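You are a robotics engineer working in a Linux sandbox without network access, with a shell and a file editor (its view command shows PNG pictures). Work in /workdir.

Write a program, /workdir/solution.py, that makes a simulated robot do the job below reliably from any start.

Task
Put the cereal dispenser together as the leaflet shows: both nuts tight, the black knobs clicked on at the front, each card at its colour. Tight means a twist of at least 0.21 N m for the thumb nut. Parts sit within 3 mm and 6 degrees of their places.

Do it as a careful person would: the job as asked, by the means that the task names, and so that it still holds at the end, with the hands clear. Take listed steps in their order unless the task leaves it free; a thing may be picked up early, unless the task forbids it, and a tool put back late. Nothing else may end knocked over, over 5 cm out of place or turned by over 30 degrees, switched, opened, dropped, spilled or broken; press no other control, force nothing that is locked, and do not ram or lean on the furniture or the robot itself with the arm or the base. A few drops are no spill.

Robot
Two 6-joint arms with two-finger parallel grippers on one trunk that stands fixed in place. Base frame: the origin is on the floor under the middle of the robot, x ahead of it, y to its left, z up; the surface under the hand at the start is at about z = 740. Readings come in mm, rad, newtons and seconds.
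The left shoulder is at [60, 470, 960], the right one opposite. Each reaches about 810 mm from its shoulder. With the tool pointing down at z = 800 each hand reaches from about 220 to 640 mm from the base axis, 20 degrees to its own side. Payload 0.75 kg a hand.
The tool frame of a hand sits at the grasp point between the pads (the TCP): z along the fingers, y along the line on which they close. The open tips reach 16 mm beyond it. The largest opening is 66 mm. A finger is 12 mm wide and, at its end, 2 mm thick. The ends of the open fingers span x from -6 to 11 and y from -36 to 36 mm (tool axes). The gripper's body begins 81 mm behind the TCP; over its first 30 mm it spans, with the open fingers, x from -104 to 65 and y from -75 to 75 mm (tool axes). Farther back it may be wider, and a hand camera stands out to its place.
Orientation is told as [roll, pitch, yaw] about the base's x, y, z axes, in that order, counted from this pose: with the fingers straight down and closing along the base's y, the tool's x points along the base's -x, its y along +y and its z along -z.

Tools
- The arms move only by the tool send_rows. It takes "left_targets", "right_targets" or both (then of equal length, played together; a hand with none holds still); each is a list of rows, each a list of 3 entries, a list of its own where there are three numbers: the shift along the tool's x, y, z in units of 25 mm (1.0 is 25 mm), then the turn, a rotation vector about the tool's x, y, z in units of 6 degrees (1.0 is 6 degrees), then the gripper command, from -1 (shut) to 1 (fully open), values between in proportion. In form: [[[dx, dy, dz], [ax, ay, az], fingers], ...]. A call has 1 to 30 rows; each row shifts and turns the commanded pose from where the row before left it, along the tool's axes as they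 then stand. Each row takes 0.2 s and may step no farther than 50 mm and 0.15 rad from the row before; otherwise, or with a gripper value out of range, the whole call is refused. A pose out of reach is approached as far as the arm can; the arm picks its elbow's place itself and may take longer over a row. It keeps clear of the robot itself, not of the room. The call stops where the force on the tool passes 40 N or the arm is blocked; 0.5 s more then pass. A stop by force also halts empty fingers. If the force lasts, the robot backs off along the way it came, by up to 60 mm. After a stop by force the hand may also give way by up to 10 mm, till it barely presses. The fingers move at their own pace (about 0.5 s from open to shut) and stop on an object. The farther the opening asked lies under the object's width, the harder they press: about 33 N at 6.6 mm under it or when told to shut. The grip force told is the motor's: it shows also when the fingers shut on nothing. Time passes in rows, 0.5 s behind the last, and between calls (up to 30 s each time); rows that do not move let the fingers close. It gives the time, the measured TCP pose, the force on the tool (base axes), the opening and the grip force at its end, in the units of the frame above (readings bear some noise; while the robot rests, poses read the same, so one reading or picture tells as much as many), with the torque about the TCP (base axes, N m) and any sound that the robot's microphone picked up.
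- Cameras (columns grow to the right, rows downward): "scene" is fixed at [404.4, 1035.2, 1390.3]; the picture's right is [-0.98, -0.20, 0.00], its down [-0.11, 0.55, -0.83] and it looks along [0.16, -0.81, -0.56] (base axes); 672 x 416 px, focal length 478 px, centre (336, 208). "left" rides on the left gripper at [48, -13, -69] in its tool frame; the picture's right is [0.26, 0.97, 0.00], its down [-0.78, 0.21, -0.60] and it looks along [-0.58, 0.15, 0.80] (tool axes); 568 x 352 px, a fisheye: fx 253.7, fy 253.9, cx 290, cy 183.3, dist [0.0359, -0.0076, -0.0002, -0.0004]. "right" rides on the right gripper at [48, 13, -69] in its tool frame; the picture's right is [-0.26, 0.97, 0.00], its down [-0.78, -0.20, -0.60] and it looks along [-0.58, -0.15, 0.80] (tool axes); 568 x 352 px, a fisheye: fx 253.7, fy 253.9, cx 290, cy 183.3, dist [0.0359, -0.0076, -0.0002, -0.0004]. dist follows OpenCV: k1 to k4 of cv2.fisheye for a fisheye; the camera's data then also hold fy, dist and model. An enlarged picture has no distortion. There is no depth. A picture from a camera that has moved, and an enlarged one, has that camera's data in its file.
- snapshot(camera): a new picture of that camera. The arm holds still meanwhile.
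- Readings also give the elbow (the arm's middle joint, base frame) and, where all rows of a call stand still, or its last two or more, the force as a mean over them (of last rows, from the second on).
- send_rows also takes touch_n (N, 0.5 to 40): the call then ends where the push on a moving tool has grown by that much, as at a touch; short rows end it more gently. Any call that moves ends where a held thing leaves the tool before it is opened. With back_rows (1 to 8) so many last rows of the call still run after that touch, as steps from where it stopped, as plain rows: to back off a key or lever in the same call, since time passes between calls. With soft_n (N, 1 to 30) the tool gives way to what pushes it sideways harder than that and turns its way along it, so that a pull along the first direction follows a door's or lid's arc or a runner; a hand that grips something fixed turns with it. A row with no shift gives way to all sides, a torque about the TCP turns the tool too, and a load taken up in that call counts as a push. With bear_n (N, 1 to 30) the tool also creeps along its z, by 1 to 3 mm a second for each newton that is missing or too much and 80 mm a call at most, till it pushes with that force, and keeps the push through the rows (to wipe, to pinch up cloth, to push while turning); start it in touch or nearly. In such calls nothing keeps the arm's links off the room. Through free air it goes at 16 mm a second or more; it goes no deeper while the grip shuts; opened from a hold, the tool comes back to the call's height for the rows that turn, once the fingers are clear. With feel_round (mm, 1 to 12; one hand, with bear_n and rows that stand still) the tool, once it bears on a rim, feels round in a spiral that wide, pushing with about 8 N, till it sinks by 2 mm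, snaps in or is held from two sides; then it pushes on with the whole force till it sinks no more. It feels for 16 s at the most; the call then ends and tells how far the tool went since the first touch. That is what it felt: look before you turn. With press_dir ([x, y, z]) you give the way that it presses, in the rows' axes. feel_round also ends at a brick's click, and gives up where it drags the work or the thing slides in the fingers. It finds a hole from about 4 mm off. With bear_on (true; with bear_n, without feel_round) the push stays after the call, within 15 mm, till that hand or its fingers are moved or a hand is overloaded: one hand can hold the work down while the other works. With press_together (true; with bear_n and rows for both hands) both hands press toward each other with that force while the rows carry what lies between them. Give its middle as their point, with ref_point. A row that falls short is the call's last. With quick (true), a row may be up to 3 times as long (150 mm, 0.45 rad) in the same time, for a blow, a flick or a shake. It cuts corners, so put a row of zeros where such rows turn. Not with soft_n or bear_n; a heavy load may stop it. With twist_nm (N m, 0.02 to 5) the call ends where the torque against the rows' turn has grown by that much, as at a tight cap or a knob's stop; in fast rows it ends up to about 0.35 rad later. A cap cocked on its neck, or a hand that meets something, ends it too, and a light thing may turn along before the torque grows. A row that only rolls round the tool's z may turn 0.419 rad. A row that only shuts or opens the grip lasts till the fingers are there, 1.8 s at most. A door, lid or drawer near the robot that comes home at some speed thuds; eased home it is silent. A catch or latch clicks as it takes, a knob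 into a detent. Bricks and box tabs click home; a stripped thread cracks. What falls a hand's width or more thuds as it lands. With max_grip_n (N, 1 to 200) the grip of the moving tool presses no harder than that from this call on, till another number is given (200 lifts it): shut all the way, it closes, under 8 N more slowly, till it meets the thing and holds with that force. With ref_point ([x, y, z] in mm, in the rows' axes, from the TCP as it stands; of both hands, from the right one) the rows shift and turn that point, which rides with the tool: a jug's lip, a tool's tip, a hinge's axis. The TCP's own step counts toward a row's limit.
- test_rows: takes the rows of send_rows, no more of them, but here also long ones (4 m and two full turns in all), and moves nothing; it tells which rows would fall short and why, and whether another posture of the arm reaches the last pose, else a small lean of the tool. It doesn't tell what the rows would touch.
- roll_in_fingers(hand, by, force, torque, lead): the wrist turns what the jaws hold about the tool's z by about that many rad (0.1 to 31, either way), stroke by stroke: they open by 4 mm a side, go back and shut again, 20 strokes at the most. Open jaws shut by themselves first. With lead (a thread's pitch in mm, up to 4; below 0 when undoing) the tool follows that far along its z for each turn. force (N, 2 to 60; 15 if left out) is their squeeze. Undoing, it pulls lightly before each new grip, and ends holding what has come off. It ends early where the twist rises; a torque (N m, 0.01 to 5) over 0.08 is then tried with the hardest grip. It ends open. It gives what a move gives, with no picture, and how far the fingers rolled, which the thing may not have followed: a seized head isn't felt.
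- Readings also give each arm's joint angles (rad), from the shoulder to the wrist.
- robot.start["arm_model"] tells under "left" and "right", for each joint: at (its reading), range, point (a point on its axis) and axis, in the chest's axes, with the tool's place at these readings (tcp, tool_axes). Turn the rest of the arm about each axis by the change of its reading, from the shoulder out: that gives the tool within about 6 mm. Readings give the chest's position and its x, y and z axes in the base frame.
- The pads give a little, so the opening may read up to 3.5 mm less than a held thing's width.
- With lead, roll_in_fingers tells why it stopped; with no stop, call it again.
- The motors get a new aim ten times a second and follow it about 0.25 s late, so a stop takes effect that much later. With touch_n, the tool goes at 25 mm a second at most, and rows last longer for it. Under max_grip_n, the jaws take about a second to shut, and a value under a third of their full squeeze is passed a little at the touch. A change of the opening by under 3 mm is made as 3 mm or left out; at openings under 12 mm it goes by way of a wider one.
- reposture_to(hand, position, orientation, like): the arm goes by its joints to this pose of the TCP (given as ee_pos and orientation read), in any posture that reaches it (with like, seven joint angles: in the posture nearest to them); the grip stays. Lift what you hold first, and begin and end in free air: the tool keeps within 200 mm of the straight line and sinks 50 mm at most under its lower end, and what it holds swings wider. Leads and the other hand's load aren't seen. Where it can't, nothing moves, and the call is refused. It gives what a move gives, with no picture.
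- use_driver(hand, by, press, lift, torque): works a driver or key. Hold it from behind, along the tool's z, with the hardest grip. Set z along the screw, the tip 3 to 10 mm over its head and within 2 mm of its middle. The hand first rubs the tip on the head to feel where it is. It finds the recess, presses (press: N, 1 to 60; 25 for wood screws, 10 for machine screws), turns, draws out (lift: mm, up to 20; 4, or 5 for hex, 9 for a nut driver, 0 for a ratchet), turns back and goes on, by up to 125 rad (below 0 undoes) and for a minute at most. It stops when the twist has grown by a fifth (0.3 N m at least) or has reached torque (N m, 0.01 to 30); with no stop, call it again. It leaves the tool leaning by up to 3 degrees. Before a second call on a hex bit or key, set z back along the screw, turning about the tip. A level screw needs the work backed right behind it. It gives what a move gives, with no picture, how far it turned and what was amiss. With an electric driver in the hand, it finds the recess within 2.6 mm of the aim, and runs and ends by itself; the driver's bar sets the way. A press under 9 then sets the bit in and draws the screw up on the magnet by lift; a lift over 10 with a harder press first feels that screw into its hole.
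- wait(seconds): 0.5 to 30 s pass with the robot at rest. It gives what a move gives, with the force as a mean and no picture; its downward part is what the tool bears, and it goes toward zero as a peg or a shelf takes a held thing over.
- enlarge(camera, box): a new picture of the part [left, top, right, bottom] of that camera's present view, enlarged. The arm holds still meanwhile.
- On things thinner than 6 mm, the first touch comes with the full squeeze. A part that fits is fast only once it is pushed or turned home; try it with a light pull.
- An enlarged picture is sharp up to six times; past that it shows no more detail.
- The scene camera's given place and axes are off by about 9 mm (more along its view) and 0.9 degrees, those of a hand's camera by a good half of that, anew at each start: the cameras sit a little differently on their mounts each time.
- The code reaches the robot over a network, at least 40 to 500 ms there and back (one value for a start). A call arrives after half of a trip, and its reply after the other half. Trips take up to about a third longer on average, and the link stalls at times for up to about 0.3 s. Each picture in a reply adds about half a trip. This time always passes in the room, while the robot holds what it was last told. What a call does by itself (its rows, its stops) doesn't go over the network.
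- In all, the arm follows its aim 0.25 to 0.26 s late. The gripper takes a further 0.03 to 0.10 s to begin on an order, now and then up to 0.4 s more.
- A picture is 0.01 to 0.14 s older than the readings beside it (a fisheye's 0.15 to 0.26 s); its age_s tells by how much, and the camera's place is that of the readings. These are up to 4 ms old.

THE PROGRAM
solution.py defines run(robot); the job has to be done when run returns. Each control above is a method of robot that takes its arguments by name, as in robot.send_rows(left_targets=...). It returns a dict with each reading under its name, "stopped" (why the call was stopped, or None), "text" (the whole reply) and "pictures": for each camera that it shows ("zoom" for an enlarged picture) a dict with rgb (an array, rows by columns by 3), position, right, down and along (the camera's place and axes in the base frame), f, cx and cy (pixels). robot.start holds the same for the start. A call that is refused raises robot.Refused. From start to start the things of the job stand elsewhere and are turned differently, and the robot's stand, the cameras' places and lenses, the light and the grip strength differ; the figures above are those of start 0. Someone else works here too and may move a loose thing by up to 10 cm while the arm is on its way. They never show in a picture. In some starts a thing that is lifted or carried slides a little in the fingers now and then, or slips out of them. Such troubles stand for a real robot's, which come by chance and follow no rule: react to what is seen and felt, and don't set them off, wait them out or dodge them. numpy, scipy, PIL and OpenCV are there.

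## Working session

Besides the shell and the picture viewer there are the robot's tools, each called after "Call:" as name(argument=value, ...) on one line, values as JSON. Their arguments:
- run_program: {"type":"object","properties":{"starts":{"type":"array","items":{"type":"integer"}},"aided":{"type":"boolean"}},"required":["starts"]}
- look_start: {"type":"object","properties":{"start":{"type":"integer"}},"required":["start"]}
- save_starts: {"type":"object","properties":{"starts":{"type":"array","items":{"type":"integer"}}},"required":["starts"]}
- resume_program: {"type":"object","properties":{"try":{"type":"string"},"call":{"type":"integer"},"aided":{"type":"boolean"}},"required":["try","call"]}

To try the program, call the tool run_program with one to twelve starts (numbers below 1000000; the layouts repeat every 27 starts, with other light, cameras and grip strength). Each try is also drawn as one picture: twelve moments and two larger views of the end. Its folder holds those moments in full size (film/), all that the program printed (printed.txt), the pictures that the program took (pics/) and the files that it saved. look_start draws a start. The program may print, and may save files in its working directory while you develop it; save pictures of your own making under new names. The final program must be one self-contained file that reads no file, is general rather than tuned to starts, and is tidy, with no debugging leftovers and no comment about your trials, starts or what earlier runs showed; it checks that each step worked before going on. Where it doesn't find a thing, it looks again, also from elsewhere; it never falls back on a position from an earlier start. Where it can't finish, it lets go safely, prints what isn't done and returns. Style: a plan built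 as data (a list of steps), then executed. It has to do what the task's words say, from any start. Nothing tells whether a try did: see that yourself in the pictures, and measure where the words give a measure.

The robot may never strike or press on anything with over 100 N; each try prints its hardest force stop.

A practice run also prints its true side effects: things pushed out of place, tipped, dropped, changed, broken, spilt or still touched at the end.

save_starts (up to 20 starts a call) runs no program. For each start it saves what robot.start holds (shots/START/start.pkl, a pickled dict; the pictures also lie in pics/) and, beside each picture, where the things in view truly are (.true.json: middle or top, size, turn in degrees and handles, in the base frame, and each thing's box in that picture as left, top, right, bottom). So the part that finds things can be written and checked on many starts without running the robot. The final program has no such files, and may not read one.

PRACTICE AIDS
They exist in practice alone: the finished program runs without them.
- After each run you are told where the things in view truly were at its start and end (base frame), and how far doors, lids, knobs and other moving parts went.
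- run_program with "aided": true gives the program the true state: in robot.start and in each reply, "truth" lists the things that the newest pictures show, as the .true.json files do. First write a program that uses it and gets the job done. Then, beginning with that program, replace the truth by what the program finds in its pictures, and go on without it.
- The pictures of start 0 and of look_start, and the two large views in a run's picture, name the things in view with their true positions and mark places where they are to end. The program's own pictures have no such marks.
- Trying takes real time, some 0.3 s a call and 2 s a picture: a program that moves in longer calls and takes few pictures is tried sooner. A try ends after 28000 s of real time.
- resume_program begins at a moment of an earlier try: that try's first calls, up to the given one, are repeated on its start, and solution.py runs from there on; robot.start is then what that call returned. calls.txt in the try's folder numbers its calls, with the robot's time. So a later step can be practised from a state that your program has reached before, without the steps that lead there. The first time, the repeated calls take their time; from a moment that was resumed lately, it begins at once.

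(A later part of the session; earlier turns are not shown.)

```bash
cd /workdir; cat src/g_room.py src/i_grips.py
```

```text
# ------------------------------------------------------------------------------------------------
# Clearance and travel. The room is a map of heights, so the way straight up from a clear pose is clear.
# ------------------------------------------------------------------------------------------------

LEEWAY = 55.0       # what the arms keep between them
TALLEST = 98.0      # of the loose things, any of which may have been moved unseen


class Trouble(Exception):
    """A step went wrong in a way that trying it again may mend."""


class Grid:
    """Square cells over all of the table."""
    CORNER, EXTENT = np.array([0.0, -900.0]), np.array([1080.0, 1800.0])

    def __init__(self, cell):
        self.cell, self.size = cell, np.rint(self.EXTENT / cell).astype(int)

    def cells(self, points):
        return np.clip(np.rint((points[..., :2] - self.CORNER) / self.cell).astype(np.int32), 0, self.size - 1)

    def read(self, image, points):
        cells = self.cells(points)
        return image[..., cells[..., 0], cells[..., 1]]

    def paint(self, image, points, value):
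        """Fill the points' convex hull."""
        return cv2.fillConvexPoly(image, cv2.convexHull(self.cells(points)[:, ::-1].astype(np.int32)), value)


class Room:
    GRID = Grid(3.0)

    def __init__(self, w, arm, touched=(), gone=(), alone=False):
        """The room as this arm finds it, or would without the other. Its fingers may meet the touched things."""
        self.arm, self.other = arm, []
        other = w.other(arm)
        if not alone:
            self.expect(other, other.q)
        gone = [*gone, arm.held, other.held]
        self.loose = cv2.dilate(self.heights(w.bodies(gone)), cv2.getStructuringElement(cv2.MORPH_ELLIPSE, (9, 9)))
        self.tight = cv2.dilate(self.heights(w.bodies([*gone, *touched])), np.ones((3, 3), np.uint8))

    def expect(self, other, q):
        """Also keep clear of the other arm at these joint readings."""
        self.other += other.bodies(q, other.width)
        if other.held:
            self.other.append((other.held.kind.shape, other.tool(q) @ other.held.local))

    def heights(self, bodies):
        top = np.full(self.GRID.size, TABLE, np.float32)
        for hull in sorted((apply(T, h) for shape, T in bodies for h in shape.hulls), key=lambda h: h[:, 2].max()):
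            self.GRID.paint(top, hull, float(hull[:, 2].max()))
        top[:50] = TABLE + 90       # the robot's own stand
        return top

    def above(self, heights, points):
        return float((points[:, 2] - self.GRID.read(heights, points)).min())

    def points(self, q, width):
        """Points on the fingers, on the palm and forearm, and on the load."""
        jaws, palm, _, _, forearm = self.arm.bodies(q, width)
        held = self.arm.held
        return (apply(jaws[1], jaws[0].skin(7)), np.vstack([apply(T, shape.skin(22)) for shape, T in (palm, forearm)]),
                apply(jaws[1] @ held.local, held.kind.shape.skin(14)) if held else np.zeros((0, 3)))

    def leeway(self, q, width):
        """How far the arm is from the other one, at least; up to 100."""
        fingers, rest, load = self.points(q, width)
        points = np.vstack([fingers[::4], rest, load])
        distances = [100.0]
        for shape, T in self.other:
            near = points[norm(points - apply(T, shape.middle), axis=1) < shape.radius + 100]
            distances += [float(shape.distance(apply(inv(T), near)).min())] if len(near) else []
        return min(distances)

    def clear(self, q, width, travelling=False):
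        """Whether the arm is clear of the things; when travelling, well clear, with its load."""
        fingers, rest, load = self.points(q, width)
        if travelling:
            points = np.vstack([rest, fingers[::2], load])
            return points[:, 2].min() >= TABLE + TALLEST + 10 and self.above(self.loose, points) >= 16
        return self.above(self.tight, fingers) >= 0.5 and self.above(self.loose, rest) >= 4

    def passable(self, a, b, width, leeway):
        count = 2 + int(np.abs((b - a) * [1, 1, 1, 0.5, 0.5, 0.35]).max() / 0.035)
        path = [a + (b - a) * k / (count - 1) for k in sorted(range(count), key=lambda k: (k % 4 != 2, k))]
        return all(self.clear(q, width, True) and self.leeway(q, width) >= leeway for q in path)


def rising(arm, q, height):
    """Joint readings on the way up from q; where the arm can't go straight up, the hand draws back too."""
    path, T = [q], arm.tool(q)
    inward = unit((arm.shoulder - T[:3, 3]) * [1, 1, 0])
    for _ in range(round(height / 15)):
        for back in (0, 5, 12, 25):
            step = arm.solve(shifted(T, 15 * UP + back * inward))
            if step is not None and np.abs(step - path[-1]).max() < 0.5:
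                break
        else:
            step = path[-1] - [0, 0.03, 0, 0, 0, 0]
        path.append(step)
        T = arm.tool(step)
    return path


def route(w, arm, goal, width, leeway=LEEWAY):
    """A clear way for the arm to the goal's joint readings: up, across and down."""
    room = Room(w, arm)
    if room.leeway(goal, width) < leeway:
        return None
    leeway = min(leeway, room.leeway(arm.q, width)) - 4
    ends = [rising(arm, q, 330) for q in (arm.q, goal)]
    lowest = [next((k for k, q in enumerate(path) if room.clear(q, width, True)), None) for path in ends]
    if None in lowest:
        return None
    home = arm.solve(parked(arm))
    for extra, detour in itertools.product((0, 2, 4, 7, 10, 14, 19), (False, True)):
        up, down = (path[:max(k, min(k + extra, extra + 2)) + 1] for path, k in zip(ends, lowest))
        across = [up[-1], down[-1]]
        if detour:
            if extra < 7:
                continue
            across[1:1] = [np.r_[q[0], home[1:3], q[3:]] for q in across]
        if (all(room.passable(a, b, width, leeway) for a, b in zip(across, across[1:]))
                and all(room.leeway(q, width) >= leeway for q in up + down)):
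            return up[1:] + across[1:-1] + down[::-1]
    return None


def parked(arm):
    return pose((300, arm.shoulder[1], 1050), aimed(0))


def move(arm, path, speed, **how):
    """Follow the path, and raise Trouble if the robot stops short."""
    if path is None:
        raise Trouble("a pose is out of reach")
    stopped = arm.follow(path, speed, **how)
    if stopped:
        raise Trouble(f"the {arm.side} arm stopped: {stopped}")


def travel(w, arm, T, opening=None, leeway=LEEWAY):
    """Take the tool to T over all things, sending the other arm out of the way if need be."""
    goal = arm.solve(T)
    if goal is None:
        raise Trouble("a pose is out of reach")
    if np.abs(goal - arm.q).max() < 0.02 and opening in (None, arm.opening):
        return
    width = max(arm.width, opening or 0)
    if arm.lost:
        room, path = Room(w, arm), rising(arm, arm.q, 330)
        free = next((k for k, q in enumerate(path) if room.clear(q, width, True)), 4)
        move(arm, path[1:free + 3], 100, learn=False)
        arm.restate()
    path = route(w, arm, goal, width, leeway)
    other = w.other(arm)
    if path is None and apart(other.T, parked(other))[0] > 30 and apart(T, parked(arm))[0] > 1:
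        travel(w, other, parked(other))
        path = route(w, arm, goal, width, leeway)
    if path is None:
        raise Trouble("no clear way was found")
    if opening is not None and opening != arm.opening and len(path) > 5 and arm.T[2, 3] < TABLE + 290:
        move(arm, path[:4], 200, learn=False)
        path = path[4:]
    move(arm, path, 220 if arm.held else 300, opening=opening)


def make_room(w, arm, path):
    """Send the other arm away if it is near where this one is to go."""
    room, other = Room(w, arm), w.other(arm)
    if min(room.leeway(q, WIDE) for q in path) < LEEWAY:
        travel(w, other, parked(other))


def slide(arm, T, speed=60.0, **how):
    """Take the tool straight to T."""
    move(arm, arm.line(arm.q, T), speed, **how)


def gazing(arm, eye, point):
    """The tool's pose at which its camera is at the eye and has the point in the clear."""
    ray = np.asarray(point, float) - eye
    R = aimed(math.atan2(ray[1], ray[0]) + 8 * DEG * arm.sign, angle_between(ray, -UP) - 17 * DEG)
    return pose(eye - R @ arm.camera.local[:3, 3], R)
# ------------------------------------------------------------------------------------------------
# Grips and seats, and the choice of a hand and a grip that serve both to take a part and to put it.
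# ------------------------------------------------------------------------------------------------

PAD = np.array([2.0, 0.0, 10.0])        # where the pads press, in the tool's frame
CENTRED = PAD * [0, 1, 1]               # the same on the axis that the wrist rolls about
QUARTERS = np.arange(4) * math.pi / 2
ALL_ROUND = np.arange(24) * math.pi / 12
TILTS = (0, 10, 20, 30, 40, 50, 60, 70, -15, -30)


@dataclass(eq=False)
class Grip:
    pose: np.ndarray        # the tool in the frame of the thing, once it is held
    before: np.ndarray      # the same before the fingers close; they turn a light thing to suit them
    width: float
    opening: float
    lift: float             # how far the hand has to rise to be well over the thing
    tilt: float
    cost: float


def pinches(kind, point, yaws, width, opening, tilts=TILTS, skews=(0,), cost=0.0, pad=PAD):
    """Grips at a point of the thing, leaning in these directions, that the fingers can come down to."""
    for yaw, tilt, skew_by in itertools.product(yaws, tilts, skews):
        held, before = (pose(point - R @ pad, R) for R in (aimed(yaw + s * DEG, tilt * DEG) for s in (0, skew_by)))
        fingers = apply(before, jaws_shape(opening).skin(7))
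        fingers = fingers[fingers[:, 2] < kind.shape.bounds[1][2]]
        if all(kind.shape.distance(fingers + up * UP).min() > 1 for up in (0, 10, 25)):
            lift = kind.shape.bounds[1][2] - fingers[:, 2].min() + 25
            yield Grip(held, before, width, opening, lift, tilt,
                       cost + (tilt / 35) ** 2 + 0.4 * (tilt < 0) + abs(skew_by) / 6)


def wall_pinches(kind, half, z, offsets, cost):
    for yaw, side, offset in itertools.product(QUARTERS, (-1, 1), offsets):
        yield from pinches(kind, rz(yaw) @ [offset, side * half, z], [yaw], 3, 24, skews=(0, -12, 12, -24, 24),
                           cost=cost + abs(offset) / 20)


@functools.lru_cache(None)
def grips(kind):
    lengthwise, crosswise = QUARTERS[::2], QUARTERS[1::2]
    ways = {
        STAND: [pinches(kind, (k * POST, AXIS, z), ALL_ROUND, 15.5, 48, tilts, pad=PAD * [0.5, 0, 0] - depth * UP)
                for k in (-1, 1) for z, depth, tilts in ((46, 6, (40, 50)), (62, 6, (60, 70)))],
        PAN: [pinches(kind, (0, 0, 16), lengthwise, 55, WIDE)],
        BRIDGE: [pinches(kind, (0, 0, 9), lengthwise, 59, WIDE)],
        CARD: [pinches(kind, (0, 0, 32), lengthwise, 4, 20)],
        NUT: [pinches(kind, (0, 0, 10.5), ALL_ROUND, 28, 44, (0, 20, 40, 55), pad=CENTRED)],
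        CHUTE: [pinches(kind, (0, 0, 62), crosswise, 58, WIDE), pinches(kind, (0, 0, 42), lengthwise, 58, WIDE, cost=0.5),
                wall_pinches(kind, 27.5, 76, (0, 13), 1.5),
                *[pinches(kind, rz(yaw) @ [-15, 0, 72], [yaw], 58, WIDE, (40, 50, 60, 70), cost=1.0) for yaw in QUARTERS]],
        WHEEL: [pinches(kind, (0, PADDLES, 37.5), crosswise, 24.6, 34)],
        KNOB: [pinches(kind, (0, 0, 14), ALL_ROUND, 32.4, 48, (0, 15, 30, 45, 60), pad=CENTRED)],
        HOPPER: [wall_pinches(kind, 46.5, 88, (0, -18), 0.0)],
        LID: [pinches(kind, (0, 0, 25), ALL_ROUND, 23.6, 40, pad=CENTRED)],
    }
    found = [grip for way in ways[kind] for grip in way]
    return [grip for grip in found if not (kind is CHUTE and grip.width < 5 and abs(apply(grip.pose, PAD)[0]) < 10)]


@dataclass(eq=False)
class Seat:
    base: Thing | None      # what the part sits on; None for the table
    local: np.ndarray       # where, in the frame of the base
    depth: float = 0.0      # how far out of its seat the part is when it first meets the base
    play: float = 1.0

    @property
    def T(self):
        return self.local if self.base is None else self.base.T @ self.local

    def turned(self, turn):
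        return Seat(self.base, self.local @ pose(R=rz(turn)), self.depth, self.play)

    def variants(self, kind):
        period = kind.period or math.pi / 6
        return [self.turned(k * period) for k in range(round(2 * math.pi / period))]

    @property
    def inward(self):
        return -self.T[:3, 2]

    def out(self, by):
        """The part's pose when it is that far out of its seat."""
        return self.T @ pose((0, 0, by))


def strain(arm, poses, room=None, opening=WIDE):
    """How awkward it is for the arm to take these poses in turn; None if it can't, or has no room at the first."""
    path = []
    for T in poses:
        path.append(arm.solve(T))
        if path[-1] is None or np.abs(path[-1] - path[max(0, len(path) - 2)]).max() > 0.9:
            return None
    if room and not room.clear(path[0], opening):
        return None
    path = np.abs(path)
    excess = np.maximum(0, [0.95 - path[:, 2].min(), 0.6 - path[:, 4].min(), path[:, [3, 5]].max() - 2.4])
    return float((excess ** 2).sum() / 0.12 + 0.3 * path[0, 5])


def taking(arm, T, grip, room=None):
    """The strain of taking a thing that stands at T."""
    heights = 0, -5, grip.lift / 2, grip.lift + 8
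    return strain(arm, (shifted(T @ grip.before, up * UP) for up in heights), room, grip.opening)


def putting(arm, seat, grip, room=None):
    """The strain of putting a thing into its seat, and of drawing the hand away."""
    lift = max(seat.depth + 22, grip.lift)
    return strain(arm, (seat.out(by) @ grip.pose for by in (0, -6, lift / 2, lift + 8)), room, grip.opening)


def cheapest(ways):
    return sorted(ways, key=lambda way: way[0])


@contextlib.contextmanager
def supposing(thing, T):
    """Within this, the thing counts as standing at T."""
    before, thing.parent, thing.local = (thing.parent, thing.local), None, T
    try:
        yield
    finally:
        thing.parent, thing.local = before


def each_hold(w, thing, gone=()):
    """The ways of taking the thing where it is, as (cost, arm, grip)."""
    for arm in w.arms:
        room = Room(w, arm, [thing, thing.seat and thing.seat.base], gone, True)
        for grip in grips(thing.kind):
            if (cost := taking(arm, thing.T, grip, room)) is not None:
                yield grip.cost + cost, arm, grip


def holds(w, thing):
    return [(0.0, thing.parent, thing.grip)] if thing.parent in w.arms else cheapest(each_hold(w, thing))


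def easy_holds(w, thing):
    """The ways of taking the thing that might be had if it stood elsewhere."""
    return cheapest((grip.cost, arm, grip) for grip in grips(thing.kind) for arm in w.arms if grip.cost < 2.2)


def can_take(w, thing, gone=()):
    return thing.parent in w.arms or any(each_hold(w, thing, gone))


def loose_near(w, thing, within):
    """The parts that stand on the table near the thing, nearest first."""
    gaps = {t: gap(t.footprint, thing.footprint) for t in w.things
            if t is not thing and t.parent is None and t.kind not in (STAND, RACK, LEAFLET)}
    return sorted((t for t in gaps if gaps[t] < within), key=gaps.get)


def seating_ways(w, thing, ways, seat):
    """Those of these holds that also serve the seat, as (cost, arm, grip, seat), cheapest first."""
    rooms = {arm: Room(w, arm, [seat.base], [thing], True) for arm in w.arms}
    if thing.kind is NUT and seat.base:
        ways = [way for way in ways if not way[2].tilt]
    if thing.kind is KNOB and seat.base:        # the nearer hand has to hold against it from behind
        ways = [way for way in ways if way[1] is not w.nearer(seat.T[:3, 3])]
    return cheapest((cost + more, arm, grip, variant) for variant in seat.variants(thing.kind) for cost, arm, grip in ways
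                    if (more := putting(arm, variant, grip, rooms[arm])) is not None)


def free_places(w, thing, keep_out, lesser):
    """Poses on the table, clear of the other things but the lesser ones, and of these polygons.

    Each row tells how roomy the place is, its x, y and yaw, and as bits which lesser things are in it."""
    grid = Grid(4.0)
    table, free = grid.paint(np.zeros(grid.size, np.uint8), w.table, 1), np.ones(grid.size, np.uint8)
    for polygon in [t.footprint for t in w.things if t not in (thing, *lesser) and t.parent not in w.arms] + list(keep_out):
        grid.paint(free, polygon, 0)
    clearance = cv2.distanceTransform(free, cv2.DIST_L2, 3) * grid.cell * table
    taken, disc = np.zeros(grid.size, np.int32), cv2.getStructuringElement(cv2.MORPH_ELLIPSE, (9, 9))
    for k, other in enumerate(lesser):
        taken |= cv2.dilate(grid.paint(np.zeros_like(free), other.footprint, 1), disc).astype(np.int32) << k
    corners = thing.kind.footprint(np.eye(4))
    rim = np.vstack([np.linspace(a, b, 12) for a, b in zip(corners, np.roll(corners, 1, 0))])
    centres = np.mgrid[240:700:12, -680:680:12].reshape(2, -1).T
    centres = centres[grid.read(clearance, centres) > 20]
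    places = []
    for yaw in ALL_ROUND:
        points = centres[:, None] + np.vstack([rim, rim / 2]) @ rz(yaw)[:2, :2].T
        room = grid.read(clearance, points).min(1)
        bits = np.bitwise_or.reduce(grid.read(taken, points), axis=1)
        places.append(np.c_[room, centres, np.full(len(room), yaw), bits][room >= 14])
    return np.vstack(places)


def hinders(w, thing, T, gone):
    """Whether the thing, standing at T, would keep the hands from a neighbour."""
    with supposing(thing, T):
        return any(not can_take(w, t, gone) and can_take(w, t, [thing, *gone]) for t in loose_near(w, thing, 110) if t not in gone)


def way_aside(w, thing, ways, keep_out=(), seat=None, lesser=()):
    """A hold and a place on the table where the thing is easy to take: (cost, arm, grip, spot, things to move first).

    With a seat, the thing has to be easy to take there in a grip that serves the seat."""
    room = functools.cache(lambda arm, gone: Room(w, arm, gone=[thing, *gone], alone=True))
    ways, onward = ways[:40], seating_ways(w, thing, easy_holds(w, thing), seat)[:60] if seat else ways[:1]
    if not ways or not onward:
        return None
    places = free_places(w, thing, keep_out, lesser)
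    costs = (norm(places[:, 1:3] - thing.T[:2, 3], axis=1) / 300 + np.maximum(0, 50 - places[:, 0]) / 15
             + 4.0 * np.bitwise_count(places[:, 4].astype(int)))
    for users in [ways] + [onward] * bool(seat):
        reach = np.min([norm(places[:, 1:3] - arm.shoulder[:2], axis=1) for arm in {way[1] for way in users}], 0)
        costs += np.maximum(0, np.abs(reach - 420) - 110) / 40
    found = []
    for k in np.argsort(costs + 1.5 * np.random.default_rng(0).random(len(costs)))[:2500]:
        spot = Seat(None, on_table(*places[k, 1:4]))
        gone = tuple(other for i, other in enumerate(lesser) if int(places[k, 4]) >> i & 1)
        there = next(((cost + more, arm, grip) for cost, arm, grip in ways
                      if (more := putting(arm, spot, grip, room(arm, gone))) is not None), None)
        if there:
            again = next((cost + more for cost, arm, grip, _ in onward
                          if (more := taking(arm, spot.T, grip, room(arm, gone))) is not None), None) if seat else 0
            if again is not None:
                found.append((costs[k] + there[0] + again, *there[1:], spot, gone))
        if len(found) >= 50:
            break
    found = cheapest(found)
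    return next((way for way in found if not hinders(w, thing, way[3].T, way[4])), found[0] if found else None)
```

```bash
cd /workdir; cat src/j_moves.py src/m_knobs.py
```

```text
# ------------------------------------------------------------------------------------------------
# Taking and putting.
# ------------------------------------------------------------------------------------------------

SEEN = 0.33         # the match from which a thing counts as seen where it is believed to be


class Moved(Trouble):
    """A thing was not where it was believed to be, and has been found again."""


def pad_pose(arm):
    return arm.T @ pose(PAD)


def approach(w, arm, thing, grip):
    """Come over the thing, make sure of where it is, come down round it and close the fingers."""
    make_room(w, arm, [arm.solve(thing.T @ grip.before)])
    travel(w, arm, shifted(thing.T @ grip.before, grip.lift * UP), grip.opening)
    anchor = thing.parent if thing.kind is CARD and thing.parent else thing
    steady(w, arm, [anchor])
    if anchor.parent is None:
        w.loosen(anchor, 1.5 * ON_TABLE[0], 80 / anchor.kind.shape.radius * ON_TABLE[1])
    point = apply(thing.T, (apply(grip.pose, PAD)[0] / 2, 0, 10)) if thing.kind is STAND else thing.middle
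    matches, views = observe(w, list(dict.fromkeys([anchor, thing])), point, thing.kind.shape.radius + 10, [arm, None])
    if matches[0] < SEEN:
        find_again(w, anchor, anchor.middle)
        raise Moved(f"the {anchor.kind.name} has been moved")
    if thing.kind.shape.marks and thing.parent is None:
        T = right_way_round([w.recall(view) for view in views], thing.kind, thing.T, w.bodies([thing]))
        if apart(T, thing.T)[1] > 1:
            w.rest(thing, T, 1, 1)
            raise Moved(f"the {thing.kind.name} stands the other way round")
    T = thing.T @ grip.before
    slide(arm, shifted(T, (grip.lift - 19) * UP), 80)
    arm.settle(shifted(T, (grip.lift - 19) * UP), 1.2, tries=2)
    slide(arm, shifted(T, 1.5 * UP), 50, learn=False)
    if arm.T[2, 3] - T[2, 3] > 6.5:
        raise Trouble(f"the fingers didn't get down round the {thing.kind.name}")
    miss = arm.settle(T, 0.8, PAD, tries=2)
    width = arm.grip(0)
    note("gripped", thing.kind.name, arm.side, "tilt", grip.tilt, "miss", round(miss, 1), "width", width, "of", grip.width, arm.squeeze)  #dbg
    if not holding(arm, grip):
        raise Trouble(f"the fingers missed the {thing.kind.name}")


def holding(arm, grip):
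    return max(0.8, grip.width - 5.5) < arm.width < grip.width + 3.5


def take(w, arm, thing, grip):
    """Take the thing and lift it out of where it is."""
    if arm.held is thing:
        return
    approach(w, arm, thing, grip)
    depth = thing.seat.depth if thing.seat else 11 * (thing.kind is CARD)
    w.put(thing, arm, arm.T @ inv(grip.pose), 0.2, 0.2)
    w.loosen(thing, (1.2, 0.4, 1.2), (1.5, 2, 1.5 + apart(grip.pose, grip.before)[1] / DEG / 4), pad_pose(arm))
    arm.held, thing.grip, thing.seat = thing, grip, None
    slide(arm, shifted(arm.T, (depth + 25) * UP), 50, learn=False)
    check_hold(w, arm, [arm, None])


def check_hold(w, arm, cameras, also=(), point=None, radius=None):
    """Make sure that the thing is in the fingers, and see how it sits there."""
    thing = arm.held
    if not holding(arm, thing.grip):
        raise Trouble(f"the {thing.kind.name} has slipped out")
    w.loosen(thing, (1.5, 0.1, 1.5), (0.7, 3.5, 0.7), pad_pose(arm))
    point, radius = (thing.middle, thing.kind.shape.radius + 5) if point is None else (point, radius)
    matches, _ = observe(w, [*also, thing], point, radius, cameras)
    note("in hand", thing.kind.name, (twist_of(thing.local @ thing.grip.pose, PAD) * [1, 1, 1, 57, 57, 57]).round(1), np.round(matches, 2))  #dbg
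    return matches


def believe_seated(w, thing, T):
    seat = thing.seat
    w.put(thing, seat.base, T, (0.7 * seat.play, 0.7 * seat.play, 0.3), (0.4, 0.4, 40 * seat.play / thing.kind.shape.radius))


def let_go(w, arm, seat):
    """Open the fingers, believe the thing to be in the seat, and draw the hand away."""
    thing = arm.held
    arm.grip(arm.width + 4 if thing.kind is WHEEL and seat.base else thing.grip.opening)    # wider would wedge in the chute
    arm.held = None
    if seat.base is None:
        w.rest(thing, thing.T, 1.5, 2)
    else:
        thing.seat = seat
        believe_seated(w, thing, seat.T)
    slide(arm, shifted(arm.T, thing.grip.lift * seat.T[:3, 2]), 70, learn=False)


def set_down(w, arm, spot):
    """Stand the thing in the hand on the table."""
    thing = arm.held
    make_room(w, arm, [arm.solve(spot.T @ thing.grip.pose)])
    travel(w, arm, spot.out(22) @ inv(thing.local))
    check_hold(w, arm, [arm])
    slide(arm, spot.out(6) @ inv(thing.local), 60)
    slide(arm, spot.out(-1.5) @ inv(thing.local), 25, learn=False)
    let_go(w, arm, spot)
    observe(w, [thing], thing.middle, thing.kind.shape.radius + 10, [arm, None])


def offset(thing, seat):
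    """How the thing stands to its seat: a twist in the seat's axes. A wheel may stand at any turn."""
    if thing.kind is WHEEL:
        return twist_of(inv(seat.T) @ thing.T, HUB) * [1, 1, 1, 1, 0, 1]
    return twist_of(inv(seat.T) @ thing.T, np.zeros(3))


def check_fit(w, arm, seat, cameras):
    """See how the thing in the hand stands to its seat."""
    thing, stand = arm.held, w.of(STAND)[0]
    w.loosen(stand, 0.5 * ON_TABLE[0], 0.2 * ON_TABLE[1])
    point = apply(seat.out(seat.depth), thing.kind.shape.middle * [1, 1, 0.3])
    matches = check_hold(w, arm, cameras, list(dict.fromkeys([stand, seat.base])), point, thing.kind.shape.radius + 25)
    if matches[0] < 0.25:
        find_again(w, stand, stand.middle)
        raise Moved("the stand has been moved")
    note("check fit", thing.kind.name, (offset(thing, seat) * [1, 1, 1, 57, 57, 57]).round(2))  #dbg
    return offset(thing, seat)


def holding_at(thing, seat, out, aside=(0, 0)):
    """The tool's pose at which the thing in it is that far out of its seat and aside."""
    return seat.out(out) @ pose((*aside, 0)) @ inv(thing.local)


def line_up(w, arm, seat, cameras, out):
    """Hold the thing that far out of its seat, as exactly in line with it as the cameras can tell."""
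    for _ in range(3):
        check_fit(w, arm, seat, cameras)
        T = holding_at(arm.held, seat, out)
        length, turn = apart(arm.T, T)
        if length < 5 and turn < 1.5 * DEG:
            break
        slide(arm, T, 40)


def sink(arm, seat):
    """Lower the thing onto its seat, and on into it if it enters. Tells how far out of its seat it ends."""
    thing, entered = arm.held, seat.depth - min(3.5, 0.65 * seat.depth)
    for _ in range(2):
        arm.lower(offset(thing, seat)[2] - entered + 2.5)
        note("lowered", (offset(thing, seat) * [1, 1, 1, 57, 57, 57]).round(2), arm.force)  #dbg
        if offset(thing, seat)[2] < entered:
            return push_in(arm, seat, offset(thing, seat)[:2] / 2)
    return offset(thing, seat)[2]


def push_in(arm, seat, aside, till=0.5):
    """Move the thing straight into its seat, bit by bit, while it goes. Tells how far out of its seat it ends."""
    thing, held_up = arm.held, 0
    while held_up < 2:
        before = offset(thing, seat)[2]
        aim = max(till - 3.5, before - 7)
        slide(arm, holding_at(thing, seat, aim - 2 * held_up, aside), 25, learn=False)
        note("sink", round(aim, 1), (offset(thing, seat) * [1, 1, 1, 57, 57, 57]).round(2), arm.force)  #dbg
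        if offset(thing, seat)[2] < till:
            break
        held_up = held_up + 1 if offset(thing, seat)[2] > before - 1.5 else 0
    return offset(thing, seat)[2]


def is_seated(seat, miss):
    return miss[2] < min(3.0, 0.5 * seat.depth) and norm(miss[:2]) < 3.5 and norm(miss[3:5]) < 3.5 * DEG


def spots(count, spacing=0.6):
    """Points that spread evenly and ever farther round the origin."""
    return [spacing * math.sqrt(k) * np.array([math.cos(2.4 * k), math.sin(2.4 * k)]) for k in range(count)]


def poise(arm, seat, spot):
    thing = arm.held
    miss = arm.poise(holding_at(thing, seat, seat.depth, spot), thing.local[:3, 3],
                     thing.kind.shape.bounds[1][:2].max() if thing.kind.period else 5)
    note("poised", spot, round(miss, 1), (offset(thing, seat) * [1, 1, 1, 57, 57, 57]).round(2))  #dbg


def peck(w, arm, seat, cameras):
    """Bring the thing down on spots ever farther round its seat, till it goes in."""
    thing = arm.held
    for k, spot in enumerate(spots(18)):
        if k % 3 == 0:
            line_up(w, arm, seat, cameras, seat.depth + 5)
        poise(arm, seat, spot)
        if sink(arm, seat) < min(5, 0.7 * seat.depth) and is_seated(seat, check_fit(w, arm, seat, cameras)):
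            return
        out = offset(thing, seat)[2]
        if out < seat.depth - 6:
            slide(arm, holding_at(thing, seat, seat.depth + 5, offset(thing, seat)[:2]), 25, learn=False)
        else:
            arm.lower(out - seat.depth - 5, learn=True)
    raise Trouble(f"the {thing.kind.name} didn't go into its place")


def bring_over(w, arm, seat):
    """Carry the thing in the hand over its seat, and have the other hand watch. Gives the cameras to look with."""
    thing = arm.held
    travel(w, arm, holding_at(thing, seat, seat.depth + 18))
    watching = watch(w, w.other(arm), seat.out(seat.depth)[:3, 3], arm.solve(seat.T @ thing.grip.pose))
    return [arm, None] + [w.other(arm)] * watching


def confirm(w, arm, thing, cameras):
    """See that the thing that was let go sits in its seat. If it doesn't, learn where it is and raise Trouble."""
    seat, stand, radius = thing.seat, w.of(STAND)[0], thing.kind.shape.radius
    for slack in (1.5, 5.0, 5.0):
        w.put(thing, seat.base, seat.T, slack, 40 * slack / radius)
        if thing.kind is WHEEL:
            w.loosen(thing, 0, 15 * FORWARD, thing.T @ pose(HUB))
        w.loosen(stand, slack / 3 * ON_TABLE[0], slack / 8 * ON_TABLE[1])
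        match = observe(w, list(dict.fromkeys([stand, seat.base, thing])), thing.middle, radius + 15 * slack, cameras)[0][-1]
        miss = offset(thing, seat)
        note("placed", thing.kind.name, (miss * [1, 1, 1, 57, 57, 57]).round(2), round(match, 2))  #dbg
        if match >= SEEN and (thing.kind is KNOB or is_seated(seat, miss * [1, 1, 1 - 0.4 * (thing.kind is NUT), 1, 1, 1])):
            believe_seated(w, thing, blend(seat.T, thing.T, 1.0 if thing.kind is WHEEL else 0.5))
            thing.done = True
            return
        if slack < 2:
            watch(w, arm, thing.middle)
    if match < SEEN:
        with contextlib.suppress(Trouble):
            find_again(w, thing, thing.middle)
    if match < SEEN and thing.seat:     # it was seen seated in the hand, and lies nowhere else
        believe_seated(w, thing, seat.T)
        thing.missing, thing.done = False, True
        return
    raise Trouble(f"the {thing.kind.name} doesn't sit in its place")


def insert(w, arm, seat):
    """Put the thing in the hand into its seat."""
    thing = arm.held
    cameras = bring_over(w, arm, seat)
    peck(w, arm, seat, cameras)
    let_go(w, arm, seat)
    confirm(w, arm, thing, cameras)


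def free_up(w, thing, keep_out=()):
    """The ways of taking the thing. If there is none, neighbours that keep the hands from it are set aside first."""
    if not can_take(w, thing):
        near = loose_near(w, thing, 150)[:5]
        group = next((group for count in (1, 2) for group in itertools.combinations(near, count) if can_take(w, thing, group)), ())
        note("free up", thing.kind.name, [other.kind.name for other in group])  #dbg
        for other in group:
            set_aside(w, other, [*keep_out, circle(thing.middle, thing.kind.shape.radius + 70)[:, :2]])
    return holds(w, thing)


def set_aside(w, thing, keep_out, spared=()):
    """Put the thing down outside these polygons; smaller ones may have to make way. Tells whether there was a place."""
    lesser = [other for other in loose_near(w, thing, math.inf)
              if other.kind.shape.radius < thing.kind.shape.radius and other not in spared and thing.parent is None]
    ways = holds(w, thing)
    direct = way_aside(w, thing, ways, keep_out, lesser=lesser)
    way = direct or way_aside(w, thing, easy_holds(w, thing), keep_out, lesser=lesser)
    note("aside", thing.kind.name, way and (round(way[0], 1), way[1].side, way[2].tilt, way[3].T[:2, 3].round(), [t.kind.name for t in way[4]], bool(direct)))  #dbg
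    if not ways or not way:
        return False
    _, arm, grip, spot, first = way
    if first:
        for other in first:
            set_aside(w, other, [*keep_out, thing.kind.footprint(spot.T)], spared)
        return set_aside(w, thing, keep_out, [*spared, *first])
    if direct:
        take(w, arm, thing, grip)
    else:
        arm, spot = fetch(w, thing, spot)
    set_down(w, arm, spot)
    return True


def fetch(w, thing, seat):
    """Get the thing into a hand in a grip that serves the seat, by way of the table if need be."""
    for _ in range(4):
        ways = free_up(w, thing)
        if not ways:
            raise Trouble(f"the {thing.kind.name} is out of reach")
        direct = next(iter(seating_ways(w, thing, ways[:120], seat)), None)
        aside = None if direct and (direct[0] < 5 or thing.kind is CARD) else way_aside(w, thing, ways, seat=seat)
        note("ways", thing.kind.name, len(ways), *[way and (round(way[0], 1), way[1].side, way[2].tilt, way[3].T[:2, 3].round()) for way in (direct, aside)])  #dbg
        if direct and (aside is None or direct[0] < aside[0] + 0.5):
            _, arm, grip, seat = direct
            take(w, arm, thing, grip)
            return arm, seat
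        aside = aside or way_aside(w, thing, ways)
        if aside is None:
            break
        take(w, aside[1], thing, aside[2])
        set_down(w, aside[1], aside[3])
    raise Trouble(f"no grip on the {thing.kind.name} serves its place")
# ------------------------------------------------------------------------------------------------
# Clicking a knob on: one hand slips it onto the shaft, the other holds against the shaft's far end.
# ------------------------------------------------------------------------------------------------

STIFFNESS = np.array([160, 600, 450, 150, 200, 60]) * 1e3       # of the joints, in N mm per rad
SHAFT = 81.0


def slip_on(w, arm, seat, cameras):
    """Bring the knob up to spots ever farther round the shaft's end, till it slips on."""
    knob, heard = arm.held, arm.snaps
    for k, spot in enumerate(spots(12, 0.8)):
        if k % 3 == 0:
            line_up(w, arm, seat, cameras, seat.depth + 9)
        T = holding_at(knob, seat, seat.depth + 4, spot)
        slide(arm, T, 25)
        arm.settle(T, 0.6, knob.local[:3, 3], 3)
        note("before", spot, (offset(knob, seat) * [1, 1, 1, 57, 57, 57]).round(2))  #dbg
        out = push_in(arm, seat, spot, 4)
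        if arm.snaps > heard or (out < 6 and check_fit(w, arm, seat, cameras)[2] < 7):
            return
        draw_off(arm, seat)
    raise Trouble("the knob didn't go onto its shaft")


def draw_off(arm, seat):
    slide(arm, holding_at(arm.held, seat, seat.depth + 11, offset(arm.held, seat)[:2]), 40, learn=False)


def backed_off(T, seat, by):
    """The pose of the propping tool that far from the shaft's end, and drawn back along its fingers."""
    return shifted(T, by * unit(seat.inward - T[:3, 2]))


def propping(w, arm, seat):
    """The easiest pose of the tool at which the shut fingers meet the far end of the knob's shaft."""
    room, end = Room(w, arm), seat.out(SOCKET - SHAFT)[:3, 3]
    corners, ways = np.vstack(jaws_shape(0).hulls), []
    for swing, tilt, roll in itertools.product((14, 18, 23, 30, 40, 55), (90, 80, 70, 60, 45), ALL_ROUND):
        R = aimed(math.atan2(*seat.inward[1::-1]) + arm.sign * (90 + swing) * DEG, tilt * DEG) @ rz(roll)
        first = corners[np.argmin(corners @ R.T @ seat.inward)]
        T = pose(end - R @ first, R)
        cost = first[2] > 15 and strain(arm, [backed_off(T, seat, back) for back in (18, 0, 30)], room, 0)
        if cost and room.leeway(arm.solve(T), 0) > 35:
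            ways.append((cost + 2 * (1 + R[:, 2] @ seat.inward), T))
    if not ways:
        raise Trouble("no hand gets behind the wheel")
    return cheapest(ways)[0][1]


def prop(w, arm, seat):
    """Set the shut fingers against the far end of the shaft."""
    local = inv(seat.T) @ propping(w, arm, seat)
    arm.grip(0)
    move(arm, route(w, arm, arm.solve(backed_off(seat.T @ local, seat, 30)), 0, 30), 220)
    observe(w, [*w.of(STAND), seat.base], seat.base.middle, 70, [arm, None])
    slide(arm, backed_off(seat.T @ local, seat, 12), 40)
    near = seat.out(-7) @ local
    if arm.solve(near) is not None:
        slide(arm, near, 30)
        arm.settle(near, 1.0, tries=2)
    slide(arm, seat.T @ local, 25, learn=False)


def press_together(w, pushes):
    """Press with both hands, each its own way, harder and harder till a snap is heard. Tells whether one was."""
    starts, heard = {arm: arm.q for arm in pushes}, sum(arm.snaps for arm in pushes)
    yielding = {arm: arm.slopes(apply(arm.T, PAD))[:3, :6].T @ way / STIFFNESS for arm, way in pushes.items()}

    def slack():
        return {arm: arm.q + arm.lead(arm.q, np.zeros(6)) for arm in pushes}

    def send(aims, count):
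        reply = w.robot.send_rows(**{f"{arm.side}_targets": arm.rows(np.linspace(arm.aim, aim, count + 1)[1:], arm.opening)
                                     for arm, aim in aims.items()})
        for arm in pushes:
            arm.read(reply)
            arm.way, arm.goal = np.zeros(6), arm.q
            if reply["stopped"]:
                arm.lose_aim()
        return reply["stopped"]

    aims = slack()
    for _ in range(13):
        aims = {arm: aims[arm] + 3 * yielding[arm] + 0.6 * (starts[arm] - arm.q) * (np.arange(6) > 0) for arm in pushes}
        stopped = send(aims, 2)
        note("press", *[f"{arm.side} aim {(1000 * (arm.aim - arm.q)).round()} dx {(arm.T - arm.tool(starts[arm]))[:3, 3].round(1)} F {arm.force}" for arm in pushes], level=2)  #dbg
        if stopped or sum(arm.snaps for arm in pushes) > heard:
            break
    note("pressed", _, stopped)  #dbg
    send(slack(), 6)
    return sum(arm.snaps for arm in pushes) > heard


def press_home(w, arm, seat):
    """Have the other hand hold against the shaft while the knob is pressed on."""
    helper = w.other(arm)
    prop(w, helper, seat)
    clicked = any(press_together(w, {arm: seat.inward, helper: -seat.inward}) for _ in range(3))
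    slide(helper, backed_off(helper.T, seat, 25), 50, learn=False)
    if not clicked:
        raise Trouble("the knob didn't click")


def click_on(w, arm, seat):
    """Click the knob in the hand onto its shaft, and leave the wheel in the middle of its chute."""
    knob, cameras, heard = arm.held, bring_over(w, arm, seat), arm.snaps
    try:
        slip_on(w, arm, seat, cameras)
        if arm.snaps == heard:
            press_home(w, arm, seat)
    except Trouble:
        if arm.snaps == heard:
            draw_off(arm, seat)
            raise
    with contextlib.suppress(Trouble):
        check_fit(w, arm, seat, cameras)
        arm.settle(holding_at(knob, seat, 0), 0.8, knob.local[:3, 3], 2)
        note("centred", (offset(knob, seat) * [1, 1, 1, 57, 57, 57]).round(2))  #dbg
    let_go(w, arm, seat)
    confirm(w, arm, knob, cameras)
```

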